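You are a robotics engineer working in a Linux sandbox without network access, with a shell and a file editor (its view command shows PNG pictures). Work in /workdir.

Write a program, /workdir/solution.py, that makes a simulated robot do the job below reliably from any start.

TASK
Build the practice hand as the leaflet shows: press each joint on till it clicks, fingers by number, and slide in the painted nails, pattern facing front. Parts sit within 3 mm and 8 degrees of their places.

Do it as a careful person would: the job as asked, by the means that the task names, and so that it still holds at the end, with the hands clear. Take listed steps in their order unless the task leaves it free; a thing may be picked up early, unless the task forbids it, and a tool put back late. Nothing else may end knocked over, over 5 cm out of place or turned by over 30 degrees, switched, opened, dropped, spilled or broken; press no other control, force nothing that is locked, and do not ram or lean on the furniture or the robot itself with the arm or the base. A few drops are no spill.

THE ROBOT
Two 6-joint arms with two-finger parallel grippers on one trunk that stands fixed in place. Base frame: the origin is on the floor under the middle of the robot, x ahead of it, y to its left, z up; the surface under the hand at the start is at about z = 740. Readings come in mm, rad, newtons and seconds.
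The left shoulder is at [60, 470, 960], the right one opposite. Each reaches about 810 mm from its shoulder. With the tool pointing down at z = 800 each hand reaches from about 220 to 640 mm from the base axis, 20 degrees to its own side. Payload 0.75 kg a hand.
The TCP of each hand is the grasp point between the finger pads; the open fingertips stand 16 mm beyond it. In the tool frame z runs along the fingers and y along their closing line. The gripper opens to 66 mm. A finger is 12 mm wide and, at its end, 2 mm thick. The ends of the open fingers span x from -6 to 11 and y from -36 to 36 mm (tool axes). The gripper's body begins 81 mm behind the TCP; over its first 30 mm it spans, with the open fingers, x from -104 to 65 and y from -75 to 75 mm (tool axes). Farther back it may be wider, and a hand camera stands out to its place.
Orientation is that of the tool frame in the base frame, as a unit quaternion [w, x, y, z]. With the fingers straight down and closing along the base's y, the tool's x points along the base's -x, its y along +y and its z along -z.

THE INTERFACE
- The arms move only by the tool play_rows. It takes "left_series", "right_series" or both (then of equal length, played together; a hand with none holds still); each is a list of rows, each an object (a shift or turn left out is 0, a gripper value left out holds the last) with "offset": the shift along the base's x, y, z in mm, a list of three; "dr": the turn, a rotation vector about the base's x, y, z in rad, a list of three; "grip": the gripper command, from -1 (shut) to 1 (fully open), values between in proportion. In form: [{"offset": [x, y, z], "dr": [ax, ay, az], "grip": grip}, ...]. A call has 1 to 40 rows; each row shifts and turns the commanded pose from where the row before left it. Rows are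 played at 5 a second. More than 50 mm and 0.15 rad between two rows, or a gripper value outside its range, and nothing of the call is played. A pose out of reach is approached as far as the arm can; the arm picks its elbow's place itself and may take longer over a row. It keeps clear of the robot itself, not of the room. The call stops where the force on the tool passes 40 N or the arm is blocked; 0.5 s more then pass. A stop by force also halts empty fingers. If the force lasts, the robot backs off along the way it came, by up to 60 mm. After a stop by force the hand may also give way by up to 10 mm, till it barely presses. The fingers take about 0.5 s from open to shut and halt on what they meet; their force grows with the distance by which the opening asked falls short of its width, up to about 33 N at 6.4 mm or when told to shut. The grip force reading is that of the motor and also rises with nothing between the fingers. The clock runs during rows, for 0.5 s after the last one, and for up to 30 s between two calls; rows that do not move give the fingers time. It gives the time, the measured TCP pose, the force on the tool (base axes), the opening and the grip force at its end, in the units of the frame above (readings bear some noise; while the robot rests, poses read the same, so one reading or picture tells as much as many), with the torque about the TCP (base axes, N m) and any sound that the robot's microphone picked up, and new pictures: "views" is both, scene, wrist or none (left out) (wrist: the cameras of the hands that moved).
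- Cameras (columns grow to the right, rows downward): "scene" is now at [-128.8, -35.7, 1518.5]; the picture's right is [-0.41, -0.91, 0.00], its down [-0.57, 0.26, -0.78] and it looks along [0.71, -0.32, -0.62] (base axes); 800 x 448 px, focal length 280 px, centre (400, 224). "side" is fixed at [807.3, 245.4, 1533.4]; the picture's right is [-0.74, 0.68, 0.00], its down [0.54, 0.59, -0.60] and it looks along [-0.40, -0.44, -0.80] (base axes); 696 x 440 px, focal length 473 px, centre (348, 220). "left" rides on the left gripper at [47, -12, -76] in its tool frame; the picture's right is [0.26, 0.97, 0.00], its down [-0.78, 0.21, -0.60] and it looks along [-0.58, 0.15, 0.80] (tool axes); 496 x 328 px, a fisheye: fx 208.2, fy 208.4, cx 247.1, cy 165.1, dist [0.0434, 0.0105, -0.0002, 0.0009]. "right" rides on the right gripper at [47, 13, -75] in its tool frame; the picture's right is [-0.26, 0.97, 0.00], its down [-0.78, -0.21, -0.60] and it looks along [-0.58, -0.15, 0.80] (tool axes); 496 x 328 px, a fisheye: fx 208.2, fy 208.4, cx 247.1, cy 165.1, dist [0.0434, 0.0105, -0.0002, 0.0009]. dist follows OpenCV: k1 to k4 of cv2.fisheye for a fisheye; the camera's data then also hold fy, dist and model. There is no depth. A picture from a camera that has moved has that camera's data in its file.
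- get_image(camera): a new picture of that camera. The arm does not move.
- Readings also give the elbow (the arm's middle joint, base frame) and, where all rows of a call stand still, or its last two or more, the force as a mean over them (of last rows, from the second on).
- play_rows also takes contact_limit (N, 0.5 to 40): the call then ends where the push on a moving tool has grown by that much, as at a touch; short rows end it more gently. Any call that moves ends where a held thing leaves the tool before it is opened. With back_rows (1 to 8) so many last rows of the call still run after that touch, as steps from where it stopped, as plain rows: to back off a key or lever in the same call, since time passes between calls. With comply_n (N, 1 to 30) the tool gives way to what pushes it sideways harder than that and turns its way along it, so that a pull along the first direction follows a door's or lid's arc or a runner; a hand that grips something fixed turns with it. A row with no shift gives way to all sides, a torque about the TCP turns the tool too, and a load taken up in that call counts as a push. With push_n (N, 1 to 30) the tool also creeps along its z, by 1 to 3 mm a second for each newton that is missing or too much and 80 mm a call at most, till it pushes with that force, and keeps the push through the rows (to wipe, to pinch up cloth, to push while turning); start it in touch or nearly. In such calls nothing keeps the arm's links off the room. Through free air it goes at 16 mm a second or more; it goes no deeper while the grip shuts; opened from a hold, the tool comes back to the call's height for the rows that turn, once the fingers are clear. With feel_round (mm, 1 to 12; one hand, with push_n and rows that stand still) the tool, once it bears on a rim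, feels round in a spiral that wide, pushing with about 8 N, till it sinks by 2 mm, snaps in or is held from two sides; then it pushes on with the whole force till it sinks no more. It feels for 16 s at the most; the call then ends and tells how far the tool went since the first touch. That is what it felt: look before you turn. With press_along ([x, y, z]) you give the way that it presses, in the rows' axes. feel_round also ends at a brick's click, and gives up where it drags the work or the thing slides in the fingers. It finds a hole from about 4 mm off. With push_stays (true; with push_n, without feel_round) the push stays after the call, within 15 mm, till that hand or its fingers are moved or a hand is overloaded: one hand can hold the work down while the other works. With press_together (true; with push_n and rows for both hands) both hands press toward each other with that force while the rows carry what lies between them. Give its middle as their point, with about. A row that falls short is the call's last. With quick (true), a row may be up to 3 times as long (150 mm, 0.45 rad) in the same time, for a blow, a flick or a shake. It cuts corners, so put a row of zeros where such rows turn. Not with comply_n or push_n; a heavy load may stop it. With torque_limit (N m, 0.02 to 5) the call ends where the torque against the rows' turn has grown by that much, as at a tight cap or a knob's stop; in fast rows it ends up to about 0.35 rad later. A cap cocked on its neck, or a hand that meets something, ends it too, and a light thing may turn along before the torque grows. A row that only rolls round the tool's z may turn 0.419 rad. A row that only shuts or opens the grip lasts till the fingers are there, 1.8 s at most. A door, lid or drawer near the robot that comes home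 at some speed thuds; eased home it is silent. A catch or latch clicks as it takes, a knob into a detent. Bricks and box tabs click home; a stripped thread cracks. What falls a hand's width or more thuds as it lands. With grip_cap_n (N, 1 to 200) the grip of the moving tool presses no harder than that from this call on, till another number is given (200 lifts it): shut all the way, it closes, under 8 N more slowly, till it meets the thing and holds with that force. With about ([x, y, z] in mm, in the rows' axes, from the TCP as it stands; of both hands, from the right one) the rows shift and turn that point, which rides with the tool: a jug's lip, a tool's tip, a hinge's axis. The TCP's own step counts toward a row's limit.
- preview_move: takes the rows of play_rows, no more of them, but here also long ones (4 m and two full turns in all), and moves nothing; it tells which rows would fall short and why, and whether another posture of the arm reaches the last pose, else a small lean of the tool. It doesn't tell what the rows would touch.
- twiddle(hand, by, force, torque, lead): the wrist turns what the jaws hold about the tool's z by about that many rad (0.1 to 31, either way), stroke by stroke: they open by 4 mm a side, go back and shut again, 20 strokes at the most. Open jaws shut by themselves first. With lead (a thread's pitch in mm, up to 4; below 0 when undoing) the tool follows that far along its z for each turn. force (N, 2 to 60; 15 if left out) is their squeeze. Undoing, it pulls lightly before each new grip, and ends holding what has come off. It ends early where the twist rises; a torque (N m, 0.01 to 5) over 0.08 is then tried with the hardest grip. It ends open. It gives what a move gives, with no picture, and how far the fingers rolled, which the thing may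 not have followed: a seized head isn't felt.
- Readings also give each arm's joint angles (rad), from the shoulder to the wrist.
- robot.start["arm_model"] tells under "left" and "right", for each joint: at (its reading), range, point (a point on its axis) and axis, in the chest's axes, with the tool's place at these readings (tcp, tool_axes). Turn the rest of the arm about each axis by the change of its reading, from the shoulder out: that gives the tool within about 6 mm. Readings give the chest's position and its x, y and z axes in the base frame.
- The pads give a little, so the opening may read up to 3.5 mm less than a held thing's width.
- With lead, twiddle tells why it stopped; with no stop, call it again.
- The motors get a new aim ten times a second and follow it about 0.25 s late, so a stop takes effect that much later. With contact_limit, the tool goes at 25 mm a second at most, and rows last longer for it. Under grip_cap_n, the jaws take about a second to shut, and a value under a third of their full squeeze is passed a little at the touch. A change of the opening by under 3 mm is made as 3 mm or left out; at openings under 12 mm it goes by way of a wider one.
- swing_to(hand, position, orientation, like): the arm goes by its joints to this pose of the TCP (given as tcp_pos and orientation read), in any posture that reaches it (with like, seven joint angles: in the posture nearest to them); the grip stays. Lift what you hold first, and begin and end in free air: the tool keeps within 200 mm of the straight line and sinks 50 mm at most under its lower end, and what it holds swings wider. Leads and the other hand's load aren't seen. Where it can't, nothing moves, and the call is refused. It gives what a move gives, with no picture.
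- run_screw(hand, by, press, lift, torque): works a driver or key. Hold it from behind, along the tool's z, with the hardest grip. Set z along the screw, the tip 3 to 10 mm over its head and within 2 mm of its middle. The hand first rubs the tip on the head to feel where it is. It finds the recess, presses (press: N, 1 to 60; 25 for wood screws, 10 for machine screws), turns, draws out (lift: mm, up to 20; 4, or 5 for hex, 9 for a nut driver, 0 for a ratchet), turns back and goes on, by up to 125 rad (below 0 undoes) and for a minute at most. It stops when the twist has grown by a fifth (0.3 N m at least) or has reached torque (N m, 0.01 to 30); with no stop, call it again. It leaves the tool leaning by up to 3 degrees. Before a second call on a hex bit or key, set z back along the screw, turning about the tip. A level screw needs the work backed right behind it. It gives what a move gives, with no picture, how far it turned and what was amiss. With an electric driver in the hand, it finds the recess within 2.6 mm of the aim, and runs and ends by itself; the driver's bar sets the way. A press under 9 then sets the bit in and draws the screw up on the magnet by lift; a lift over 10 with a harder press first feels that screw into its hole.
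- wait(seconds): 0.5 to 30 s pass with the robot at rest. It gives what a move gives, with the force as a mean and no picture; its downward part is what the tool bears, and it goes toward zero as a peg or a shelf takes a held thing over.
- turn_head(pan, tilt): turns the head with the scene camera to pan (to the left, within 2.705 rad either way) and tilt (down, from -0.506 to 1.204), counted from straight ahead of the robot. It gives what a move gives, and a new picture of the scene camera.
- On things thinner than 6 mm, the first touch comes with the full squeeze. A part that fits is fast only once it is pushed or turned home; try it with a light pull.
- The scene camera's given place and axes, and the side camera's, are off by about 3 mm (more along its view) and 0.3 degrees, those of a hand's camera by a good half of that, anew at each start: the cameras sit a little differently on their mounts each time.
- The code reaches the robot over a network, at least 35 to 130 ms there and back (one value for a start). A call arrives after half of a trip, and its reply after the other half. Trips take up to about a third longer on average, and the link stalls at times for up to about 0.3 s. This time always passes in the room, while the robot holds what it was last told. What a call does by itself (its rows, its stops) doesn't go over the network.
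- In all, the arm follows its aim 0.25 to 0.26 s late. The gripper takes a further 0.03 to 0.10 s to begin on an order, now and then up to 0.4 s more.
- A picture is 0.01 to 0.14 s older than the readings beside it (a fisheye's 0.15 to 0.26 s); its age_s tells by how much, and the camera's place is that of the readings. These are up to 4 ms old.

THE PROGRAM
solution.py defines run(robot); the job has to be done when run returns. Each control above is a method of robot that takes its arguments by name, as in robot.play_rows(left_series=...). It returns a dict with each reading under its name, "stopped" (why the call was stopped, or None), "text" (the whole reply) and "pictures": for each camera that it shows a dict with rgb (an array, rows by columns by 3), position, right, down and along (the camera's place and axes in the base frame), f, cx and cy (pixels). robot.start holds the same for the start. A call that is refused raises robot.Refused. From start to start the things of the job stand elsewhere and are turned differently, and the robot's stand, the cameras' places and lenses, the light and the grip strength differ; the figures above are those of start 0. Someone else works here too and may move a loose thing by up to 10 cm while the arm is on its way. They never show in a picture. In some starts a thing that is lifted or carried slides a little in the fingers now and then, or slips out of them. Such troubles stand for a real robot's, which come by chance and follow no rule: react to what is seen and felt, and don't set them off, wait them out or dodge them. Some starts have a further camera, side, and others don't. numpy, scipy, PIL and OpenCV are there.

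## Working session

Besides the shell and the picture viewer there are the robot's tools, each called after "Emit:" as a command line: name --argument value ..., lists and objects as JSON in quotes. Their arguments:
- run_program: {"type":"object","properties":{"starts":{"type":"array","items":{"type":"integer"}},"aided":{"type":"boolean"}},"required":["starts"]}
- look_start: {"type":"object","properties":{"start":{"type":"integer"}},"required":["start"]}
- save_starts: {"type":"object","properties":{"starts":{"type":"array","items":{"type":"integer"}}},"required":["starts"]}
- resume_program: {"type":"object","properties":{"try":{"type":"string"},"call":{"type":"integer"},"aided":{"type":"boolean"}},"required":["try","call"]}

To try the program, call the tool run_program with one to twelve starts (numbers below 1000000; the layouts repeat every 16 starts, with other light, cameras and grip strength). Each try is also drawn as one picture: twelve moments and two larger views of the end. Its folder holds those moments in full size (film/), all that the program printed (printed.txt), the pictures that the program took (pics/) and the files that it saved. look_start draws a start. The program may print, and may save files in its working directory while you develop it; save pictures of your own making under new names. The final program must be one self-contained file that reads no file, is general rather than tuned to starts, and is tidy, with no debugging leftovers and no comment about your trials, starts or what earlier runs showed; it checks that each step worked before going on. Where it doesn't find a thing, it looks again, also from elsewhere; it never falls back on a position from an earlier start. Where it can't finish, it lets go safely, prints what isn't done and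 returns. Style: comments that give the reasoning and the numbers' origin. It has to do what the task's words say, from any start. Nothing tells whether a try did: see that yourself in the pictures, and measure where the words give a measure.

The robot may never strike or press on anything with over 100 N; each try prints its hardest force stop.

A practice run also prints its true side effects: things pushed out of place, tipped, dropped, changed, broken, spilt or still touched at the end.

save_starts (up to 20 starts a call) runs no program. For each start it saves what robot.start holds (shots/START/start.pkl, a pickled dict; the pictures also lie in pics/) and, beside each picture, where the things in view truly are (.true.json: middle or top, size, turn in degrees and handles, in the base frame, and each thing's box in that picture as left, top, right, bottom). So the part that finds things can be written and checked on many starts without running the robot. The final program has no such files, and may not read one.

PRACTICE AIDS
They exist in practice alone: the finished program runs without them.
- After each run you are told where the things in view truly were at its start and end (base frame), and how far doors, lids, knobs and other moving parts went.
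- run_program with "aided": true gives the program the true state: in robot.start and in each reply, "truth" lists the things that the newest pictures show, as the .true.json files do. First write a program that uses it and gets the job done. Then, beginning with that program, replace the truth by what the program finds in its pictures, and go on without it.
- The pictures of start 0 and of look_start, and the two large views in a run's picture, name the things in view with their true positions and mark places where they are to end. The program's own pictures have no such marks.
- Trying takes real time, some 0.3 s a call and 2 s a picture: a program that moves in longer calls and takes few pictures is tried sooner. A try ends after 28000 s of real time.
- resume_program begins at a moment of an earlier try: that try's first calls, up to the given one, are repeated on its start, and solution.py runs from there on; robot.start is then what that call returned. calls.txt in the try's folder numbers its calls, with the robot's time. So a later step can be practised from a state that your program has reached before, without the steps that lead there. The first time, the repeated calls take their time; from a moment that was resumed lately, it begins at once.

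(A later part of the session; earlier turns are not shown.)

```bash
cd /workdir && cat src/i_scout.py src/j_hands.py
```

```text
# ---------------------------------------------------------------- moving about and searching

PARKED = np.array([0., -0.55, 2.1, 0., 1.4, 0.])    # folded, straight ahead of the shoulder
# Views of the board: a point of it, then azimuth, tilt and roll of the tool. They
# differ in every joint, so that they also calibrate the arms.
TOUR = {'right': ((120, -25, 0, 5, 0), (70, -15, 30, 25, 0), (250, -90, -45, -10, 0), (200, 0, 70, 20, 0),
                  (210, 105, -10, 5, 0), (150, 15, 0, 25, 0), (290, 0, -70, 10, 0), (150, -25, 0, 0, 150),
                  (10, -45, 0, 28, 0)),
        'left': ((-110, -25, 0, 8, 0), (-70, -15, 20, 25, 0), (-150, -25, -55, 10, 0), (-110, -25, 60, 25, 0),
                 (-50, 15, -10, 33, 0), (-130, -60, 0, 5, 140), (0, -15, 20, 38, 0))}
# The same for the table round the board.
OUTSKIRTS = {'right': ((40, -190, 0, -5, 0), (60, -170, 60, 10, 0), (200, -190, -30, -15, 0), (380, -100, -40, -10, 0),
                       (350, -150, 20, -10, 0), (70, 110, 20, 30, 0), (130, 130, -10, 25, 0)),
             'left': ((-40, -190, 0, -5, 0), (-60, -170, 60, 10, 0), (-200, -190, -30, -15, 0), (-300, -60, -30, -5, 0),
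                      (-70, 110, 20, 30, 0), (-170, 120, -10, 25, 0))}


def aimed(arm, point, distance, azimuth, tilt, roll=0):
    """Poses of the tool in which its camera has a point in the part of the picture that is free of the jaws."""
    sight = unit(np.array([-0.3, -0.12 * SIDE[arm.hand], 0.95]))
    camera = arm.mount[:3, 3] + np.multiply.outer(distance, sight)
    return shift(*point) @ leaning(azimuth, tilt, roll) @ shift(*-camera.T)


class Scout(Bench):
    """Moves the hands through free air and finds the kit with their cameras."""

    def go(self, arm, pose, at_least=0.):
        """Goes to over a pose, as near to it as is safe without a look."""
        held = self.held(arm)
        load = apply(held.pose, held.cloud(4)) if held else np.zeros((0, 3))
        up, across = way_to(arm, pose, self.relief([held], self.other(arm)), load, at_least)
        if held or arm.width > OPEN - 5:
            arm.follow(up + across)
        else:
            arm.follow(up)
            arm.follow(across or [arm.q], opening=OPEN)

    def park(self, arm):
        if np.abs(arm.q - PARKED).max() > 0.2:
            self.go(arm, arm.pose_at(PARKED))

    def travel(self, arm, pose, at_least=0.):
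        """The other arm first gets out of the way."""
        self.park(self.other(arm))
        self.go(arm, pose, at_least)

    def watch(self, arm, point):
        """Brings the other hand's camera to where it sees a point at right angles to this one's."""
        watcher = self.other(arm)
        azimuth, tilt, distance = grid(np.arange(-90, 91, 15), (10, 22, 35, 48, 60, 72), (140, 160, 185, 220, 260, 300))
        tools = aimed(watcher, point, distance, azimuth, tilt)
        sights = unit(point - apply_each(tools, watcher.mount[:3, 3]))
        costs = (np.where(spare(watcher.joints_for(tools)) > 0, distance / 60, np.inf) + 2 * np.abs(sights[:, Z] + 0.1)
                 + 4 * (sights @ unit(point - arm.camera.world()[:3, 3])) ** 2)
        relief = self.relief(arm=arm)
        for k in np.argsort(costs)[:np.isfinite(costs).sum()]:
            if relief.gaps(tools[k:k + 1], np.vstack(hand_points(OPEN)), [22])[0, 0] > 14:
                note('watch', describe(tools[k]), distance[k])    # DEV
                return self.go(watcher, tools[k])
        raise Trouble('there is no place to watch from')

    def sight_of(self, arm, point, azimuth, tilt, roll=0, distance=230):
        """Looks at a point from about the given side, counted from the shoulder's; None if the hand can't."""
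        side, ahead = SIDE[arm.hand], np.degrees(np.arctan2(*(point - shoulder(arm.hand))[1::-1]))
        aside, steeper, farther = grid(np.arange(-30, 31, 15), np.arange(-20, 41, 5), (0, -30, 40))
        tools = aimed(arm, point, distance + farther, ahead + side * azimuth + aside, tilt + steeper, side * roll)
        costs = np.abs(aside) / 15 + np.abs(steeper) / 7 + np.abs(farther) / 25
        clear = self.relief().gaps(tools, np.vstack(hand_points(OPEN, True)), [13])[0] > 15
        costs[~clear | (spare(arm.joints_for(tools)) < 0.1)] = np.inf
        for k in np.argsort(costs)[:min(3, np.isfinite(costs).sum())]:
            try:
                self.travel(arm, tools[k])
            except NoWay:
                continue
            return self.sight(self.look(arm, 2), arm.casts)

    def tour(self, stops):
        sights = [self.sight_of(arm, apply(self.board.pose, (x, y, 0)), *angles)
                  for arm in self.arms for x, y, *angles in stops[arm.hand]]
        return [sight for sight in sights if sight]

    def circle(self, point):
        """Sights of the table round a point from four sides."""
        point = np.r_[point[:2], TABLE + 15]
        arms = sorted(self.arms, key=lambda arm: norm(point - shoulder(arm.hand)))
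        second = arms[1] if norm(point - shoulder(arms[1].hand)) < 720 else arms[0]
        sights = [self.sight_of(arm, point, *angles) for arm, angles in (
            (arms[0], (-50, 5)), (arms[0], (0, 25)), (arms[0], (60, 15)), (second, (15, 5)))]
        return [sight for sight in sights if sight]

    def find_missing(self, sights):
        """Large parts first, as they may hide the others."""
        for sight in sights:
            self.check_loose(sight)
        for kinds in (('cuff',), ('palm',), ('finger', 'tip')):
            wanted = [part for part in self.missing if part.kind in kinds]
            if wanted and sights:
                for part in Search(sights, self.board, self.stand, self.parts, wanted[0].paint).find(wanted):
                    note('found', part.name, part.middle(), 'lying' * int(part.lying()))    # DEV
                    self.missing.remove(part)
                    self.parts.append(part)
                    if part.last_seen is not None and norm(part.middle() - part.last_seen) > 15:
                        part.shunned = []
        self.lay_floor()

    def search(self):
        """Looks for the missing parts where they were last seen, then all over the board, then round it."""
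        sights = []
        for part in list(self.missing):
            if part in self.missing and part.last_seen is not None:
                sights += self.circle(part.last_seen)
                self.find_missing(sights)
        for stops in (TOUR, OUTSKIRTS):
            if self.missing:
                sights += self.tour(stops)
                self.find_missing(sights)
        for part in self.missing:
            part.last_seen = None

    def survey(self):
        """Finds the board with the head's camera, then the kit and the clutter with those of the hands."""
        for arm in self.arms:
            self.park(arm)
        for pan, tilt in ((-0.1, 0.75), (-0.4, 0.65), (0.2, 0.85)):
            picture = self.robot.turn_head(pan=pan, tilt=tilt)['pictures']['scene']
            view = View(picture, Frame(camera_pose(picture)), [self.board, self.stand])
            self.board_found = find_board(view, self.board, self.stand)
            if self.board_found:
                break
        else:
            raise Trouble('the board was not found')
        self.lay_floor()
        sights = self.tour(TOUR)
        if min(len(arm.sightings) for arm in self.arms) < 4:
            raise Trouble("the hands' cameras don't make out the board")
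        for sight in sights:    # the first pictures gain from what later ones showed of the stand
            Fit([sight], [self.board, self.stand], {sight.frame: spread(1.5, 0.5)}, (4, 3, 2))
        for number, slot in zip(nails_in_rack(sights, self.board), RACK_SLOTS):
            nail = next(part for part in self.missing if part.name == 'nail %d' % number)
            nail.pose = self.board.pose @ shift(*slot)
            self.missing.remove(nail)
            self.parts.append(nail)
        self.find_missing(sights)
        if self.missing:
            sights += self.tour(OUTSKIRTS)
            self.find_missing(sights)
        self.clutter = clutter([self.sight(view, [])] + sights, self.board, self.parts)
        self.lay_floor()


# ---------------------------------------------------------------- taking and putting down

LOOKING_HEIGHT = 35.


class Joint:
    """A part's place in the hand: its seat on an earlier part, and how high over it it starts to slide on."""

    def __init__(self, kind, number, onto, seat, entry):
        self.kind, self.number, self.onto, self.seat, self.entry = kind, number, onto, seat, entry
        self.name = kind + (' %d' % number if number else '')
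        self.snaps = kind not in ('cuff', 'nail')
        self.part = None    # once it is on

    def base(self):
        return self.onto.part if isinstance(self.onto, Joint) else self.onto

    def world(self):
        return (self.base() or self.onto).world() @ self.seat

    def takes(self, part):
        return part.kind == self.kind and part.number in (0, self.number)


class Hands(Scout):
    """What the hands do with one part."""

    def holder(self, part):
        return next((arm for arm in self.arms if part.parent is arm.tool), None)

    def look_for(self, part, arm):
        """Makes sure that nothing near the hand has been moved; fits the part, if one is given, to the picture."""
        view, count = self.look(arm), len(self.parts)
        self.check_loose(self.sight(view, arm.casts))
        if part in self.parts and not self.locate_resting([view], part):
            self.lose(part)
        if len(self.parts) < count:
            raise Trouble('the %s is not where it was' % self.missing[-1].name)

    def pick(self, part, plan):
        for _ in range(3):
            cost, arm, grasp = plan.first_grasp()
            if not np.isfinite(cost):
                raise Trouble('no grasp reaches the %s' % part.name)
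            planned = part.world() @ grasp['pose'][0]
            note(part.name, part.middle(), arm.hand, cost, describe(planned), grasp['pose'][0][:3, 3], 'makeshift' * int(grasp['makeshift'][0] > 0))    # DEV
            part.shunned.append(grasp['pose'][0])    # should it fail, the next try is another
            self.travel(arm, planned, LOOKING_HEIGHT)
            if arm.at((0, 0, 0))[Z] > planned[Z, 3] + LOOKING_HEIGHT + 25:
                self.look_for(None, arm)
                arm.glide(shift(z=LOOKING_HEIGHT + 10) @ planned, opening=grasp['opening'][0])
            self.look_for(part, arm)
            goal = part.world() @ grasp['pose'][0]
            before, now = (holding_cost(arm, pose[None] @ inv(grasp['pose']), grasp, plan.relief)[0, 0] for pose in (planned, goal))
            if now < before + 2.5 and norm(step_between(planned, goal)[3:]) < 0.5:
                break
            note('replan', before, now, step_between(planned, goal))    # DEV
            part.shunned.pop()
        else:
            raise Trouble('the %s looks different from every side' % part.name)
        if now < 1:
            arm.glide(shift(z=14) @ goal, opening=grasp['opening'][0])
            arm.lower((0, 0, 0), goal[:3, 3], 1.5, (0.45, 0.6, 1))
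        else:    # little room: the jaws come down in small steps
            arm.glide(shift(z=LOOKING_HEIGHT - 5) @ goal, opening=grasp['opening'][0])
            self.look_for(part, arm)
            goal = part.world() @ grasp['pose'][0]
            arm.lower((0, 0, 0), goal[:3, 3], 1.5)
        arm.grip(0)
        note('gripped', arm.width, step_between(goal, arm.tool.pose), arm.force)    # DEV
        if not grips(arm, part, grasp):
            arm.grip(grasp['opening'][0])
            if part.kind != 'nail':
                self.lose(part)
            raise Trouble('the jaws missed the %s' % part.name)
        part.attach(arm.tool)
        part.grasp = grasp
        # The jaws bring the part to their middle.
        part.pose = shift(y=-apply(part.pose, grasp['pose'][0][:3, 3])[Y]) @ part.pose
        arm.glide(shift(z=22) @ arm.tool.pose)
        self.locate_load([self.look(arm)], part, True)
        note('in hand', untwist(part.pose @ part.grasp['pose'][0]))    # DEV
        part.revise_grasp()

    def put_down(self, part, arm, place):
        self.travel(arm, place @ inv(part.pose), 20)
        self.locate_load([self.look(arm)], part)
        goal = place @ inv(part.pose)
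        arm.glide(shift(z=12) @ goal)
        arm.lower((0, 0, 0), goal[:3, 3] - UP, 5, (0.6, 1))
        note('put', step_between(place, part.world()), arm.force, 'at', apply(place, (0, 0, part.trunk / 2)), describe(goal), 'lying' * int(abs(place[2, 2]) < .7))    # DEV
        self.release(part, arm, None)
        part.pose, part.shunned = place, []

    def release(self, part, arm, onto):
        part.attach(onto)
        arm.grip(arm.width + JAW_ROOM + 3)
        arm.glide(shift(z=25) @ arm.tool.pose)



# ---------------------------------------------------------------- fitting a part

PUSHES = (6, 12, 18, 24, 29, 33, 37, 41, 48)    # N; the robot itself stops where its reading passes 40 N
# The tips look alike, but each has its catch at the height of its own finger: a shorter finger holds
# it up early, and on a longer one it never clicks. On its own, a push of 4 N stops it this high over its seat.
TIP_CATCH = 6.
PLAY = spread(0.3, (1, 1, 3.5))    # of a part on its peg


class Fitting:
    """Puts the part that an arm holds onto its joint, while the other hand watches."""

    def __init__(self, hands, part, arm, joint):
        self.hands, self.part, self.arm, self.joint = hands, part, arm, joint
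        # The height over the seat down to which nothing can touch.
        self.free = joint.entry
        if part.kind == 'tip':
            self.free = max(self.free, max(FINGER_LENGTH.values()) - FINGER_LENGTH[joint.number] + TIP_CATCH + 2)

    def foot(self):
        """The part's foot in the axes of the tool."""
        return self.part.pose[:3, 3]

    def place(self):
        """The part's foot in the axes of its seat."""
        return apply(inv(self.joint.world()), self.arm.at(self.foot()))

    def over(self, height):
        """The part's pose so high over its seat; a nail keeps in front of its bed till it has passed the tip's crown."""
        return self.joint.world() @ shift(0, -1.5 * (self.part.kind == 'nail' and height > self.joint.entry + 4), height)

    def miss(self, height):
        return step_between(self.part.world(), self.over(height))

    def pads(self):
        """The point of the part's axis that lies between the pads, in the axes of the tool."""
        return apply(self.part.pose, (0, 0, apply(inv(self.part.pose), (PAD_MIDDLE, 0, 8))[Z]))

    def look(self, doubt=False):
        """Fits the held part and all that is built to the pictures of both hands."""
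        hands, part, arm, watcher = self.hands, self.part, self.arm, self.hands.other(self.arm)
        views = [hands.look(watcher, 2), hands.view(arm)]
        free = {arm.tool: spread(1, 0.3), watcher.tool: spread(0.7, 0.25), hands.stand: hands.stand_may_slide(0.5),
                **dict.fromkeys(hands.assembly()[1:], PLAY)}
        before = arm.tool.pose    # DEV
        Fit(views, hands.landmarks(), free, (6, 4, 3))
        if not hands.locate_load(views, part, doubt):
            raise Trouble('the %s is not in the jaws as it was' % part.name)
        fit = Fit(views, hands.landmarks() + [part], {**free, part: in_jaws(part.pose)}, (3, 2))
        arm.believe()
        part.revise_grasp()
        hands.seen(arm, views, fit, before)    # DEV

    def hover(self, doubt):
        """Holds the part upright and turned the right way, well clear of the joint."""
        height = self.free + 16
        for attempt in range(4):
            if attempt or not doubt:
                self.arm.glide(self.over(height) @ inv(self.part.pose))
            self.look(doubt and not attempt)
            miss = self.miss(height)
            note('miss', miss)    # DEV
            if norm(miss[:3]) > 15 or norm(miss[3:]) > rad(25):
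                raise Trouble('the %s lies askew in the jaws' % self.part.name)
            if norm(miss[:3]) < 6 and norm(miss[3:]) < rad(2 + attempt / 2):
                break

    def sink(self, height, step):
        """Lets the part down the joint's axis, mending its sideways miss; tells if it got so low.

        It gives up once the aim has gained 9 mm on the tool, which is a push of 4 to 5 N.
        """
        owed = 0
        while self.place()[Z] > height + 1 and owed < 9:
            was = self.place()[Z]
            if not owed and was > self.joint.entry:
                self.arm.brace()
            down = np.clip(was - height, 2, step)
            self.arm.nudge(self.over(was - down)[:3, 3] - self.arm.at(self.foot()), self.foot())
            owed = max(0, owed + down - (was - self.place()[Z]))
            note('to', was - down, self.place(), self.arm.force, 'owed', owed)    # DEV
        return owed < 9

    def engage(self):
        """Brings the part down till it has begun to slide on; tells if it did, rather than being another finger's tip."""
        part, arm, entry = self.part, self.arm, self.joint.entry
        self.hands.travel(arm, self.over(self.free + 16) @ inv(part.pose))
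        self.hands.look(arm, 2)
        arm.glide(self.over(self.free + 16) @ inv(part.pose))
        self.hands.watch(arm, self.over(entry + 6)[:3, 3])
        for attempt in range(5):
            self.hover(not attempt)
            arm.lower(self.foot(), self.over(self.free + 5.5)[:3, 3], 1.2)
            arm.brace()
            if self.sink(entry + 5.5, 3):
                self.look()
                miss = self.miss(entry + 5.5)
                note('check', miss)    # DEV
                if norm(miss[:2]) > 3.5 or norm(miss[3:]) > rad(4.5):
                    continue
                # The chamfers draw it in from 2 mm off; the rest is mended on the way.
                if self.sink(entry + 1.5, 2) and self.sink(entry - 2.5, 2):
                    return True
            self.look()
            aside, height = norm(self.place()[:2]), self.place()[Z]
            note('held up', self.place(), self.miss(height))    # DEV
            arm.ease(self.pads())
            if part.kind == 'tip' and (height > entry + 3 or attempt and aside < 1.5):
                length = FINGER_LENGTH[self.joint.number] + height - TIP_CATCH
                part.made_for = min(FINGER_LENGTH, key=lambda n: abs(FINGER_LENGTH[n] - length))
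                arm.glide(shift(z=15) @ arm.tool.pose)
                return False
        raise Trouble('the %s does not line up' % part.name)

    def push(self, forces):
        """Pushes harder and harder till the part clicks or, if it has no catch, is down; then once more to seat it."""
        arm, snaps = self.arm, self.joint.snaps
        # The push has to point into the stand's foot, or the stand tips over its rim.
        middle = self.hands.stand.world()[:3, 3]
        outward = (arm.at(self.pads()) - middle) * [1, 1, 0]
        way = unit(middle + outward * min(1, 40 / (norm(outward) + 1e-9)) - arm.at(self.pads())) if snaps else -UP
        try:
            for force in forces:
                if arm.clicked or not snaps and self.place()[Z] < 2 or norm(self.place()[:2]) > 10:
                    break
                arm.bear(self.pads(), force * way)
                note('bear', force, self.place(), arm.force, self.miss(0)[3:] * 57.3)    # DEV
            for _ in range(3):
                was = self.place()[Z]
                if was > 1 or not snaps:
                    arm.bear(self.pads(), (14 if snaps else 3) * way)
                    note('seat', self.place(), arm.force)    # DEV
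                if was - self.place()[Z] < 1:
                    break
            arm.ease(self.pads())
        except Stopped:
            pass    # at its force limit the robot backs off by itself

    def press(self):
        """Slides the part the rest of the way and presses it home; tells if it is on."""
        snaps, nail = self.joint.snaps, self.part.kind == 'nail'
        self.sink(0, 4 if nail else 7)
        self.push(PUSHES if snaps else (3, 5, 7) if nail else (3, 6, 6, 9, 9))
        if not self.arm.clicked and (snaps or self.place()[Z] > 3):
            # Once more, set straight; one swift push gets a little further before the robot stops it.
            self.look()
            note('again', self.miss(0))    # DEV
            self.arm.glide(self.over(max(self.place()[Z], 1) + 1) @ inv(self.part.pose))
            self.push((12, 24, 52) if snaps else (3, 5, 7, 9))
            self.look()
        return self.arm.clicked or self.place()[Z] < 3

    def carry_out(self):
        """Tells if the part is on, rather than being another finger's tip."""
        part, joint = self.part, self.joint
        self.arm.clicked = False
        part.grasp['pressing'] += 1.5    # should this fail time and again, another grasp comes out cheaper
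        if not self.engage():
            part.refused.append(joint.number)
            note('REFUSED', part.made_for)    # DEV
            return False
        if not self.press():
            raise Trouble('the %s did not go home' % part.name)
        part.attach(joint.base())
        note('on', joint.name, untwist(inv(joint.seat) @ part.pose), 'click' * self.arm.clicked)    # DEV
        part.pose = part.home = joint.seat
        joint.part = part
        self.hands.release(part, self.arm, joint.base())
        self.hands.look(self.hands.other(self.arm), 3)
        return True
```

```bash
cd /workdir && cat src/k_job.py dev/rig.py dev/build.py dev/ed.py dev/n.sh; cat solution.py
```

```text
# ---------------------------------------------------------------- the job

# Places on the bare table between the robot and the board where a part may be put down, best first.
SPOTS = [(x, y) for y in (-60, -160, 40, -260, 140, -360) for x in (390, 345)]


class Job(Hands):
    def __init__(self, robot):
        super().__init__(robot)
        # The leaflet's steps in their order. Seats and entries are measured on the parts.
        cuff = Joint('cuff', 0, self.stand, shift(z=18), 42)
        palm = Joint('palm', 0, self.stand, shift(z=40), 20)
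        fingers = {n: Joint('finger', n, palm, shift(*PALM_SEAT[n]), PEG_HEIGHT) for n in COLOUR}
        # Tips and nails go on from the lowest to the highest, so that none is in the jaws' way.
        rising = sorted(COLOUR, key=lambda n: PALM_SEAT[n][Z] + FINGER_LENGTH[n])
        tips = {n: Joint('tip', n, fingers[n], shift(z=FINGER_LENGTH[n]), PEG_HEIGHT) for n in rising}
        nails = [Joint('nail', n, tips[n], shift(0, -4.1, 14), 10) for n in rising]
        self.joints = [cuff, palm, *fingers.values(), *tips.values(), *nails]

    def plan(self, part, joint, due=True):
        relief = self.relief([part])
        if part.kind == 'nail':    # only the rack holds a nail up
            slots = [self.board.pose @ shift(*slot) for slot in RACK_SLOTS]
            rests = np.reshape([slot @ turn(Z, half) for slot in slots for half in (0, np.pi) if all(
                norm(other.middle() - slot[:3, 3]) > 25 for other in self.parts if other is not part)], (-1, 4, 4))
        else:
            spots = shift(*np.transpose(SPOTS), TABLE)
            spots = spots[relief.gaps(spots, UP[None], [40])[0] > 0][:6]
            rests = np.reshape([spot @ turn(Z, yaw) @ rest for spot in spots for yaw in rad(AROUND)
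                                for rest in part.rests()[:3 if part.round else 1]], (-1, 4, 4))
            rests = rests[relief.gaps(rests, part.cloud(8), [15])[0] > -2]
        return Plan(self.arms, part, joint.world(), rests, relief, due)

    def joint_for(self, part):
        """Where a part belongs; for a tip that hasn't been felt yet, the last finger."""
        joints = [joint for joint in self.joints if joint.takes(part) and not joint.part]
        return next((joint for joint in joints if joint.number == part.made_for), joints[-1])

    def likeliest(self, joint):
        """The loose part for a joint; the tips' holders are in the order of the fingers."""
        def doubts(part):
            off = norm((apply(self.board.pose, HOLDERS[5:]) - part.middle())[:, :2], axis=1)
            number = part.made_for or (off.argmin() + 1) * (off.min() < 4)
            return (part.refused.count(joint.number), number not in (0, joint.number), number != joint.number,
                    off[joint.number - 1])

        return min(filter(joint.takes, self.loose()), key=doubts, default=None)

    def carry(self, part, joint, due=True):
        """Takes a part to its joint, by way of the table if it needs another grasp; unless it is due, only so far."""
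        for _ in range(5):
            plan = self.plan(part, joint, due)
            if not self.holder(part):
                self.pick(part, plan)
            arm = self.holder(part)
            place = plan.destination(arm, part.grasp)
            if place is None:
                raise Trouble('there is no place for the %s' % part.name)
            if place is plan.seat:
                if Fitting(self, part, arm, joint).carry_out():
                    return
                return self.carry(part, self.joint_for(part), False)
            self.put_down(part, arm, place)
            if not due:
                return

    def free(self, part):
        """Moves aside the neighbour that keeps the jaws from a part, if there is one."""
        cost = tightness(self.arms, part, self.relief([part]))
        for other in sorted(self.loose(), key=lambda other: norm(other.middle() - part.middle())):
            if cost > 4 and other is not part and other.kind != 'nail' and norm(other.middle() - part.middle()) < 130:
                eased = tightness(self.arms, part, self.relief([part, other]))
                if eased + tightness(self.arms, other, self.relief([other])) < cost - 2:
                    note('blocker', other.name, cost, eased)    # DEV
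                    return self.carry(other, self.joint_for(other), False)

    def fetch_early(self):
        """Puts in front the parts that the hand would have grown over by the time they are due."""
        for part in self.loose():
            if part.round and norm((part.middle() - self.stand.world()[:3, 3])[:2]) < 170 and not part.fetched:
                earlier = self.joints[:self.joints.index(self.joint_for(part))]
                built = [Frame(joint.world(), None, shapes_of(joint.kind, joint.number)) for joint in earlier]
                gone = [other for other in self.loose() if any(joint.takes(other) for joint in earlier)]
                later = tightness(self.arms, part, self.relief([part] + gone, further=built))
                if later > 2.5 and tightness(self.arms, part, self.relief([part] + gone)) < later - 1:
                    note('early', part.name, later)    # DEV
                    self.free(part)
                    self.carry(part, self.joint_for(part), False)
                    part.fetched = True

    def advance(self, joint):
        """One try at putting on the next part."""
        held = [part for part in self.parts if self.holder(part)]
        for part in held:
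            due = joint.takes(part) and part.made_for in (0, joint.number)
            self.carry(part, joint if due else self.joint_for(part), due)
        if held:
            return
        if any(part.last_seen is not None for part in self.missing) or not any(map(joint.takes, self.loose())):
            self.search()
        if joint.kind in ('cuff', 'finger'):
            self.fetch_early()
        part = self.likeliest(joint)
        if not part:
            raise Trouble('the %s was not found' % joint.name)
        self.free(part)
        self.carry(part, joint)

    def recover(self):
        """After trouble: whatever has left the jaws is missing, and the arms find out anew where they are."""
        for arm in self.arms:
            part = self.held(arm)
            arm.grip(0) if part else arm.play(STILL)
            if part and not grips(arm, part, part.grasp):
                self.lose(part)

    def build(self):
        for joint in self.joints:
            for _ in range(12):
                if joint.part:
                    break
                self.checkpoint(joint)    # DEV
                try:
                    self.advance(joint)
                except Trouble as trouble:
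                    print('%s: %s' % (joint.name, trouble))
                    note('TROUBLE', str(trouble))    # DEV
                    self.recover()
            if not joint.part:
                raise Trouble('the %s could not be put on' % joint.name)

    def finish(self):
        for arm in self.arms:
            self.park(arm)
        undone = [joint.name for joint in self.joints if not joint.part]
        print('Not done: ' + ', '.join(undone) if undone else 'The hand is built.')


def run(robot):
    job = Job(robot)
    try:
        job.survey()
        job.build()
    except Trouble as trouble:
        print('Giving up:', trouble)
    job.finish()
from dbg import *
import sol,traceback
KIND={'cuff':'cuff','palm':'palm','fingertip':'tip','finger':'finger','thumb':'finger','nail':'nail'}
def fmt(t):
    if isinstance(t,str): return t
    return str(np.round(np.array(t,float)*([1,1,1,57.3,57.3,57.3] if np.size(t)==6 else 1),1))
def log(*things):
    with open('notes.txt','a') as f: f.write('[%d] '%R[0].n+' '.join(fmt(t) for t in things if not (isinstance(t,str) and not t))+'\n')
R=[None];sol.note=log
class Quiet(Spy):
    def __getattr__(s,k):
        if k.startswith('__'): raise AttributeError(k)
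        def f(**kw):
            r=getattr(s._r,k)(**kw);s.n+=1
            ex=[l[:170] for l in r['text'].split('\n') if l and not l.startswith(('left_','right_','time_s','chest','head','left joints','right joints','truth','stops so far','pictures','taken'))]
            if ex or r.get('stopped'): log('TEXT',str(ex),str(r.get('stopped'))[:40])
            if r.get('truth'): s.truth=r['truth']
            with open('calls.pkl','ab') as g: pickle.dump((s.n,k,kw,{a:b for a,b in r.items() if a not in('pictures','text')}),g)
            return r
        return f
def bname(s,b): return getattr(b,'name','board' if b is s.board else 'stand' if b is s.stand else 'jaw%d'%(1 if b.solids[0].middle[1]>0 else -1))
class Rig(Job):
    def view(s,arm):
        v=super().view(arm);v.file='pics/%03d_%s.png'%(s.robot.n,arm.hand);return v
    def trace(s,tag,V,fitted):
        with open('trace.pkl','ab') as f:
            pickle.dump((s.robot.n,tag,[(getattr(v,'file',None),v.frame.world(),[(bname(s,b),b.world(),b in fitted) for b in v.bodies]) for v in V]),f)
    def seen(s,arm,view,fit,before):
        V=view if isinstance(view,list) else [view];s.trace('look',V,fit.bodies)
        log('   look',arm.hand[0],' '.join('%s %d/%d'%(bname(s,b).replace(' ','')[:7],h,t) for b,h,t in zip(fit.bodies,fit.hits,fit.tried) if t>5),step_between(before,arm.tool.pose),'stand',untwist(s.stand.pose)[[0,1,5]]*[1,1,57.3])
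    def located(s,views,part,fits,fit,before):
        s.trace('locate',views,[part])
        log('   locate',part.name,'%d/%d'%(fit.hits.sum(),fit.tried.sum()),'' if fit.share()>=FOUND else 'FAILED',untwist(inv(before)@part.pose),str([int(f[0]) for f in fits]) if fits[1:] else '')
    def checkpoint(s,joint):
        r=s.robot;s.call=r.n;log('=====',joint.name,'t=%d'%s.arms[0].reply['time_s'])
        bodies=s.parts+s.missing;G=[p.grasps for p in bodies];f=s.floor
        for a in s.arms+[s]: a.robot=None
        for p in bodies: p.grasps=None;p.clouds={}
        s.floor=None;s.board.clouds={};s.stand.clouds={}
        pickle.dump(s,open('s%04d.pkl'%r.n,'wb'));s.floor=f
        for a in s.arms+[s]: a.robot=r
        for p,g in zip(bodies,G): p.grasps=g
def told(s,spot,J): log('   spot',spot,', '.join('%s %d %.2f'%(p.name,m,sh) for m,sh,M,p in J[:3]))
Search.told=told
def load_state(path):
    s=pickle.load(open('/workdir/runs/'+path,'rb'))
    for p in s.parts+s.missing:
        q=Part(p.kind,p.number);p.grasps,p.shapes,p.solids,p.length=q.grasps,q.shapes,q.solids,q.length
        for k,v in vars(q).items(): vars(p).setdefault(k,v)
        if vars(p).pop('fixed',False): p.home=p.pose
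    for a in s.arms:
        for f in [a.tool,a.camera]+a.jaws+[s.board,s.stand]: vars(f).setdefault('home',None)
    s.lay_floor();return s
def resume(robot,path):
    robot=R[0]=Quiet(robot);s=load_state(path);robot.n=s.call
    for a in s.arms+[s]: a.robot=robot
    for a in s.arms: a.take(robot.start)
    return s
def go(robot,path=None,until=None,most=4):
    t=time.time()
    if path: job=resume(robot,path)
    else: R[0]=Quiet(robot);job=Rig(R[0])
    class Done(Exception): pass
    cp=Rig.checkpoint;count={}
    def checkpoint(s,j):
        cp(s,j);count[j.name]=count.get(j.name,0)+1
        if j.name==until or count[j.name]>most: raise Done
    Rig.checkpoint=checkpoint
    try:
        if not path: job.survey()
        job.build();job.finish()
    except Done: print('stopped early')
    except Exception: print(traceback.format_exc()[-900:])
    print('calls',R[0].n,'real %d s'%(time.time()-t),'cpu %d'%time.process_time())
import glob,sys
def source(): return ''.join(open(f).read() for f in sorted(glob.glob('/workdir/src/[a-z]_*.py')))
if __name__=='__main__':
    open('/workdir/dev/sol.py','w').write(source())
def edit(p,*pairs):
    p='/workdir/'+p;s=open(p).read()
    for a,b in zip(pairs[::2],pairs[1::2]):
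        assert a in s,a
        s=s.replace(a,b)
    open(p,'w').write(s)
#!/bin/bash
# n.sh run from to [all]
awk -v a=$2 -v b=$3 -F'[][]' '$2>=a && $2<=b' /workdir/runs/$1/notes.txt | { if [ -z "$4" ]; then grep -v "^\[[0-9]*\]    \(look\|spot\|locate\)" ; else cat; fi; } | sed 's/  */ /g; s/\[ /[/g; s/ \]/]/g' | cut -c1-190
import sys; sys.path.insert(0,'/workdir/dev')
from rig import go
def run(robot): go(robot,'039_start20/s0416.pkl',most=6)
```

```bash
cd /workdir && ls runs | tail -8 && ls runs/044_start20 | head -30 && dev/n.sh 044_start20 751 860 all | head -150
```

```text
039_start17
039_start20
040_start20
041_start17
041_start20
042_start17
043_start20
044_start20
calls.pkl
calls.txt
film
film.png
notes.txt
pics
printed.txt
s0416.pkl
s0481.pkl
s0556.pkl
s0635.pkl
s0709.pkl
s0751.pkl
s0789.pkl
s0822.pkl
s0907.pkl
s0980.pkl
s1044.pkl
s1108.pkl
s1172.pkl
s1236.pkl
solution.py
trace.pkl
[751] look l board 20/21 palm 33/40 finger3 30/47 tip 40/52 tip 27/41 tip 32/39 tip 38/46 tip 13/45 finger2 29/43 finger4 23/30 finger5 16/30 [-0.1 -0.1 -0.1 0.1 -0. 0.] stand [-1.8 -3.9 4.9
[751] ===== nail 1 t=1495
[751] nail 1 [611.6 -230.8 768.8] right 2.8 az0 t60 [-0. -6.9 40.]
[754] look r board 66/78 [-0.8 -0.2 0.5 -0. -0.5 -0.2] stand [-1.8 -3.9 4.9]
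[754] locate nail 1 3/5 [0.2 -1. -0.2 0.1 0.1 0.2]
[759] gripped 9.9 [0.7 1. 0.2 0. -0.1 -0.7] [-0.1 -0.6 2.1]
[761] look r board 76/96 [0. 0. -0.4 -0.1 -0.2 -0.] stand [-1.8 -3.9 4.9]
[761] locate nail 1 1/3 FAILED [0.2 -0.1 0.2 -0.3 1.1 -0.3]
[761] in hand [0.6 0. -0.5 -0.6 0.1 -0.4]
[763] look r palm 55/80 finger3 22/52 tip 29/44 tip 18/25 tip 29/38 tip 44/57 tip 3/12 finger2 22/44 finger4 16/33 finger5 22/28 [0.1 0.1 -1.9 -0.3 -0.2 0.1] stand [-1.6 -3.6 5.4]
[764] watch az-90 t72 220.0
[766] look l board 93/104 stand 18/18 palm 15/17 tip 10/10 tip 8/13 finger2 4/13 finger1 18/18 [0.3 0.3 0.3 -0.1 0. -0.1] stand [-2.3 -2.8 4.6]
[767] locate nail 1 10/18 [0.2 -1.4 0.7 0.1 -0.2 0.5]
[767] look r board 94/106 stand 18/18 palm 61/84 finger3 23/53 tip 43/65 tip 19/26 tip 31/39 tip 43/62 tip 6/23 finger2 41/75 finger1 17/18 finger4 19/33 finger5 23/28 nail1 12/19 [1.3 0.5 -
[767] miss [-3.3 2.1 -6.2 0.6 -0.6 -0.7]
[769] look l board 91/105 stand 18/18 palm 17/19 tip 11/12 tip 8/13 finger2 7/19 finger1 15/18 [-0.1 0. -0.7 -0. -0.2 -0.1] stand [-3.1 -2.6 4.4]
[770] locate nail 1 23/29 [0.1 0.1 0.1 -0.8 -0.5 -0.2]
[770] look r board 96/110 stand 18/18 palm 76/110 finger3 28/54 tip 21/36 tip 29/38 tip 45/68 tip 3/9 finger2 36/73 finger1 24/28 finger4 17/32 finger5 23/29 nail1 24/29 [-0.2 1. 0.5 -0. 0. 
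[770] miss [2.3 -1.1 5.2 0.7 -1.6 0.6]
[775] look l board 92/104 stand 18/18 palm 17/17 tip 12/16 tip 9/14 tip 6/6 finger2 6/18 finger1 16/18 [-0.2 0.1 -0.4 -0. 0. -0.] stand [-3.7 -2.6 4.2]
[776] locate nail 1 30/33 [-0.1 0.3 -0. 0.8 0.6 -0.9]
[776] look r board 102/115 stand 18/18 palm 83/113 finger3 26/57 tip 15/27 tip 24/32 tip 42/66 tip 7/8 finger2 39/78 finger1 37/40 finger4 20/33 finger5 24/30 nail1 30/33 [-0.3 0.8 0.1 -0. -
[776] check [0.3 0.3 2.2 -0.1 -0.7 2.3]
[777] to 11.3 [-1.3 -0.7 12.8] [-5.5 -8. 0.5] owed 1.5
[778] to 10.8 [-0.7 0.8 12.7] [1.4 1.9 0.9] owed 3.4
[779] to 10.7 [0.1 0.3 10.4] [2.6 2.4 0.7] owed 3.1
[780] to 8.4 [0.3 0.1 8.9] [1.4 1.1 2.2] owed 0.5
[781] to 6.9 [0.1 -0. 8.3] [0.9 0.8 1.8] owed 2.0
[782] to 4.3 [-0.1 0.4 4.3] [1.7 1.4 2.5] owed 0.0
[783] to 0.3 [0. 0. 1.2] [2.8 1.7 2.4] owed 0.9
[784] to -0.8 [0.5 0.1 -0.8] [0.7 -0.1 2.9] owed 0.9
[785] seat [0.4 0.4 -0.9] [2. 3.5 6.7]
[786] on nail 1 [0.7 0.3 -0.7 0. 0.4 -2.]
[789] look l board 93/105 stand 17/18 palm 18/18 tip 7/12 tip 9/14 finger2 9/19 finger1 17/18 [-0.1 0.5 0.3 -0. -0.1 0.1] stand [-3.7 -2.7 4.]
[789] ===== nail 5 t=1564
[789] nail 5 [611.5 -270.8 768.8] right 0.6 az89 t45 [4.6 -0. 41.5]
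[793] look r board 160/227 stand 28/30 palm 15/15 tip 7/14 tip 9/11 finger5 15/15 [0.6 0.3 -0. 0. -0. 0.1] stand [-3.8 -2.4 4.2]
[793] locate nail 5 22/27 [0.4 0. -0. 0.3 0. 0.]
[798] gripped 1.0 [0.2 -0.8 -0.3 -0.1 0.8 0.8] [-8. 0.1 2.6]
[800] look r board 125/195 stand 19/22 [0.8 -0. -0.4 -0. 0.2 -0.] stand [-3.8 -2.5 4.2]
[800] locate nail 5 31/31 [-0.4 -0.4 -0. 0.8 -0.1 0.7]
[800] in hand [-1.1 0.9 0.7 1.2 0.1 -1.1]
[802] look r board 50/50 palm 5/10 tip 18/18 tip 34/36 tip 30/30 tip 18/26 [-0.2 0.5 -0.7 0. -0.1 0.2] stand [-3.1 -2.6 3.8]
[803] watch az-29 t60 160.0
[805] look l board 15/16 palm 41/57 finger3 34/49 tip 34/49 tip 37/50 tip 37/50 tip 31/42 tip 29/46 finger2 32/43 finger1 12/17 finger4 25/31 finger5 25/37 [0.1 0.1 -1.2 0. -0.5 -0.1] stand 
[806] locate nail 5 58/61 [-0.4 -0.3 -0.3 -1.2 0.2 0.6]
[806] look r board 67/68 palm 43/59 finger3 38/58 tip 52/64 tip 48/67 tip 73/86 tip 40/50 tip 44/65 finger2 32/47 finger1 18/21 finger4 30/37 finger5 38/49 nail5 59/61 [-0.6 -0.6 -0.4 0.1 -0
[806] miss [1.9 -0.2 -2.6 -0.7 -0.7 -0.6]
[812] look l board 14/14 palm 38/53 finger3 32/50 tip 44/50 tip 32/50 tip 26/41 tip 32/42 tip 32/46 finger2 32/43 finger1 12/16 finger4 35/45 finger5 22/26 [0. -0.2 -0.1 -0.1 0.1 0.1] stand 
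[813] locate nail 5 55/60 [-0.4 -0. 0.2 -0.4 0. 0.1]
[813] look r board 66/66 palm 42/59 finger3 33/58 tip 44/51 tip 51/73 tip 65/81 tip 40/49 tip 41/51 finger2 32/46 finger1 15/19 finger4 31/35 finger5 46/57 nail5 57/60 [-0.5 -0.5 0. 0. -0. -
[813] check [0.6 -0.8 -0.9 -1.3 -0.4 -0.2]
[814] to 14.4 [-0.6 -2.1 13.1] [1. 1.6 0.7] owed 0.0
[815] to 11.1 [0.4 -0.4 6.] [-7.9 -3.1 -0.9] owed 0.0
[816] to 2.0 [-1.2 0.3 3.2] [4.8 2.3 1.4] owed 1.1
[817] to 0.0 [-0. -0.2 0.3] [2.9 2. 2.2] owed 1.4
[818] seat [-0.8 0.7 -0.5] [2.9 -0.2 7.5]
[819] on nail 5 [-0.4 1.2 -0.4 0. 1.9 0.5]
[822] look l board 14/14 palm 38/53 finger3 31/50 tip 47/52 tip 38/50 tip 34/44 tip 31/42 tip 33/43 finger2 34/44 finger1 12/15 finger4 36/45 finger5 23/26 [-0. -0.3 -0.3 -0. -0. 0.] stand [
[822] ===== nail 2 t=1627
[822] nail 2 [611.4 -310.8 768.8] right 4.0 az0 t52 [-0. -5.7 40.9]
[825] look r board 65/70 [-0.2 0.5 0.3 0.2 -0.4 0.2] stand [-1.3 -4.1 4.4]
[825] locate nail 2 32/32 [-0.2 0.1 -0. 0. 0.2 0.2]
[830] gripped 9.7 [1.3 -0.4 0.5 0.4 -0.5 0.1] [1.3 0.4 4.1]
[832] look r board 82/84 [-0.1 -0. 0.2 -0. -0.2 0.1] stand [-1.3 -4.1 4.4]
[832] locate nail 2 36/37 [-0.5 0.3 -0.8 -0.3 0.9 0.6]
[832] in hand [1.4 -0.3 0.2 -0.7 0.8 0.2]
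[834] look r board 19/19 finger3 11/12 tip 31/46 tip 32/40 tip 33/37 tip 36/53 finger4 17/28 finger5 14/24 [-0.4 0.2 -1.9 -0.2 -0.4 0.2] stand [-1.1 -2.9 4.1]
[835] watch az-90 t72 220.0
[837] look l board 66/73 tip 21/21 tip 20/27 tip 18/20 finger2 8/23 [-0.1 -0.4 -0.9 -0. -0.1 0.] stand [-2.2 -2.3 4.9]
[838] locate nail 2 42/57 [-0.2 -0.7 0.6 1.2 0.7 -0.7]
[838] look r board 85/92 finger3 8/11 tip 48/63 tip 41/55 tip 30/41 tip 21/27 tip 50/70 finger2 3/16 finger4 17/24 finger5 18/26 nail2 46/57 [-0.4 0.5 0.2 0.2 -0. -0.2] stand [-2.2 -2.7 4.8]
[838] miss [-2.4 3.5 -8.5 -1.4 1. 1.2]
[840] look l board 63/69 tip 16/17 tip 22/27 tip 9/13 finger2 5/17 [0.1 -0. -0.3 -0. 0. 0.] stand [-2.8 -2.6 5.1]
[841] locate nail 2 45/56 [-0.2 -0.9 0.4 -0.5 0. -0.4]
[841] look r board 83/91 palm 4/10 finger3 24/29 tip 48/64 tip 43/49 tip 31/37 tip 23/28 tip 51/70 finger2 12/26 finger4 30/38 finger5 17/26 nail2 52/57 [0.5 0.4 -0.3 0. -0.2 -0.1] stand [-2
[841] miss [1.5 -2.2 5.4 0.1 -1.8 3.2]
[843] look l board 62/67 tip 15/15 tip 25/28 tip 13/14 finger2 4/17 [0.2 0.1 -0.1 -0.1 0. 0.] stand [-3.2 -3.1 4.8]
[844] locate nail 2 52/57 [0. 0.2 -0.1 -0.1 0.2 -2.2]
[844] look r board 71/76 finger3 8/14 tip 53/66 tip 46/60 tip 35/43 tip 25/29 tip 49/68 finger2 6/19 finger4 16/24 finger5 21/33 nail2 51/56 [-0.4 0.6 0.1 0. -0.1 -0.1] stand [-3.2 -3.3 4.8]
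[844] miss [-1.4 0.4 -4.7 -0.7 0.6 2.9]
[846] look l board 62/66 tip 17/19 tip 23/26 tip 12/14 finger2 6/17 [0.1 -0.1 -0.3 0.1 0. -0.1] stand [-4. -3.4 4.8]
[847] locate nail 2 48/54 [0. -0.2 0.6 0.5 -0.3 -2.9]
[847] look r board 68/72 finger3 14/22 tip 53/71 tip 47/59 tip 39/44 tip 24/27 tip 49/68 finger2 12/23 finger4 22/30 finger5 23/32 nail2 49/55 [-0.2 0.8 0.1 0.1 -0.1 -0.] stand [-3.9 -3.5 4.
[847] miss [0.2 0.1 -1.1 0.1 0.4 6.3]
[853] look l board 61/66 tip 19/20 tip 22/26 tip 8/13 finger2 6/17 [0.1 0.2 0.3 -0. -0. 0.1] stand [-4.3 -3.4 4.8]
[854] locate nail 2 55/56 [0. -0.7 -0.2 -0.8 -0.2 -1.1]
[854] look r board 69/74 palm 4/8 finger3 31/44 tip 46/65 tip 38/56 tip 38/47 tip 23/29 tip 50/71 finger2 15/32 finger4 28/41 finger5 23/35 nail2 55/56 [0.4 0.3 0. 0. -0.1 -0.1] stand [-4.3 
[854] check [0.3 1.2 1.6 -0.4 -0.5 7.8]
[856] look l board 61/66 tip 13/14 tip 24/27 tip 12/15 finger2 5/17 [0. 0.1 0.1 0. 0.2 -0.1] stand [-4.9 -3.4 4.8]
[857] locate nail 2 51/57 [-0.1 0.8 0. -0.6 0.5 -2.9]
[857] look r board 61/66 finger3 8/9 tip 51/68 tip 45/55 tip 33/43 tip 24/27 tip 62/75 finger2 7/20 finger4 15/20 finger5 15/20 nail2 52/55 [-0.4 0.4 0. 0.1 -0. -0.1] stand [-4.9 -3.4 4.8]
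[857] miss [-0.4 -1.1 -1.3 -0.5 1.4 5.7]
[859] look l board 61/67 tip 15/15 tip 24/27 tip 12/16 finger2 6/17 [0.1 0.3 -0.1 -0. 0. -0.] stand [-4.9 -3.3 4.9]
[860] locate nail 2 51/54 [-0.1 0.6 -0.1 0.9 -0.8 -4.5]
[860] look r board 61/67 finger3 12/14 tip 62/76 tip 43/56 tip 37/46 tip 23/27 tip 57/64 finger2 9/22 finger4 7/14 finger5 5/9 nail2 52/56 [0.2 0. -0.1 -0. -0.1 0.] stand [-5. -3.3 4.9]
[860] miss [-1.4 -0.3 -1. 0.7 2. 7.]
```

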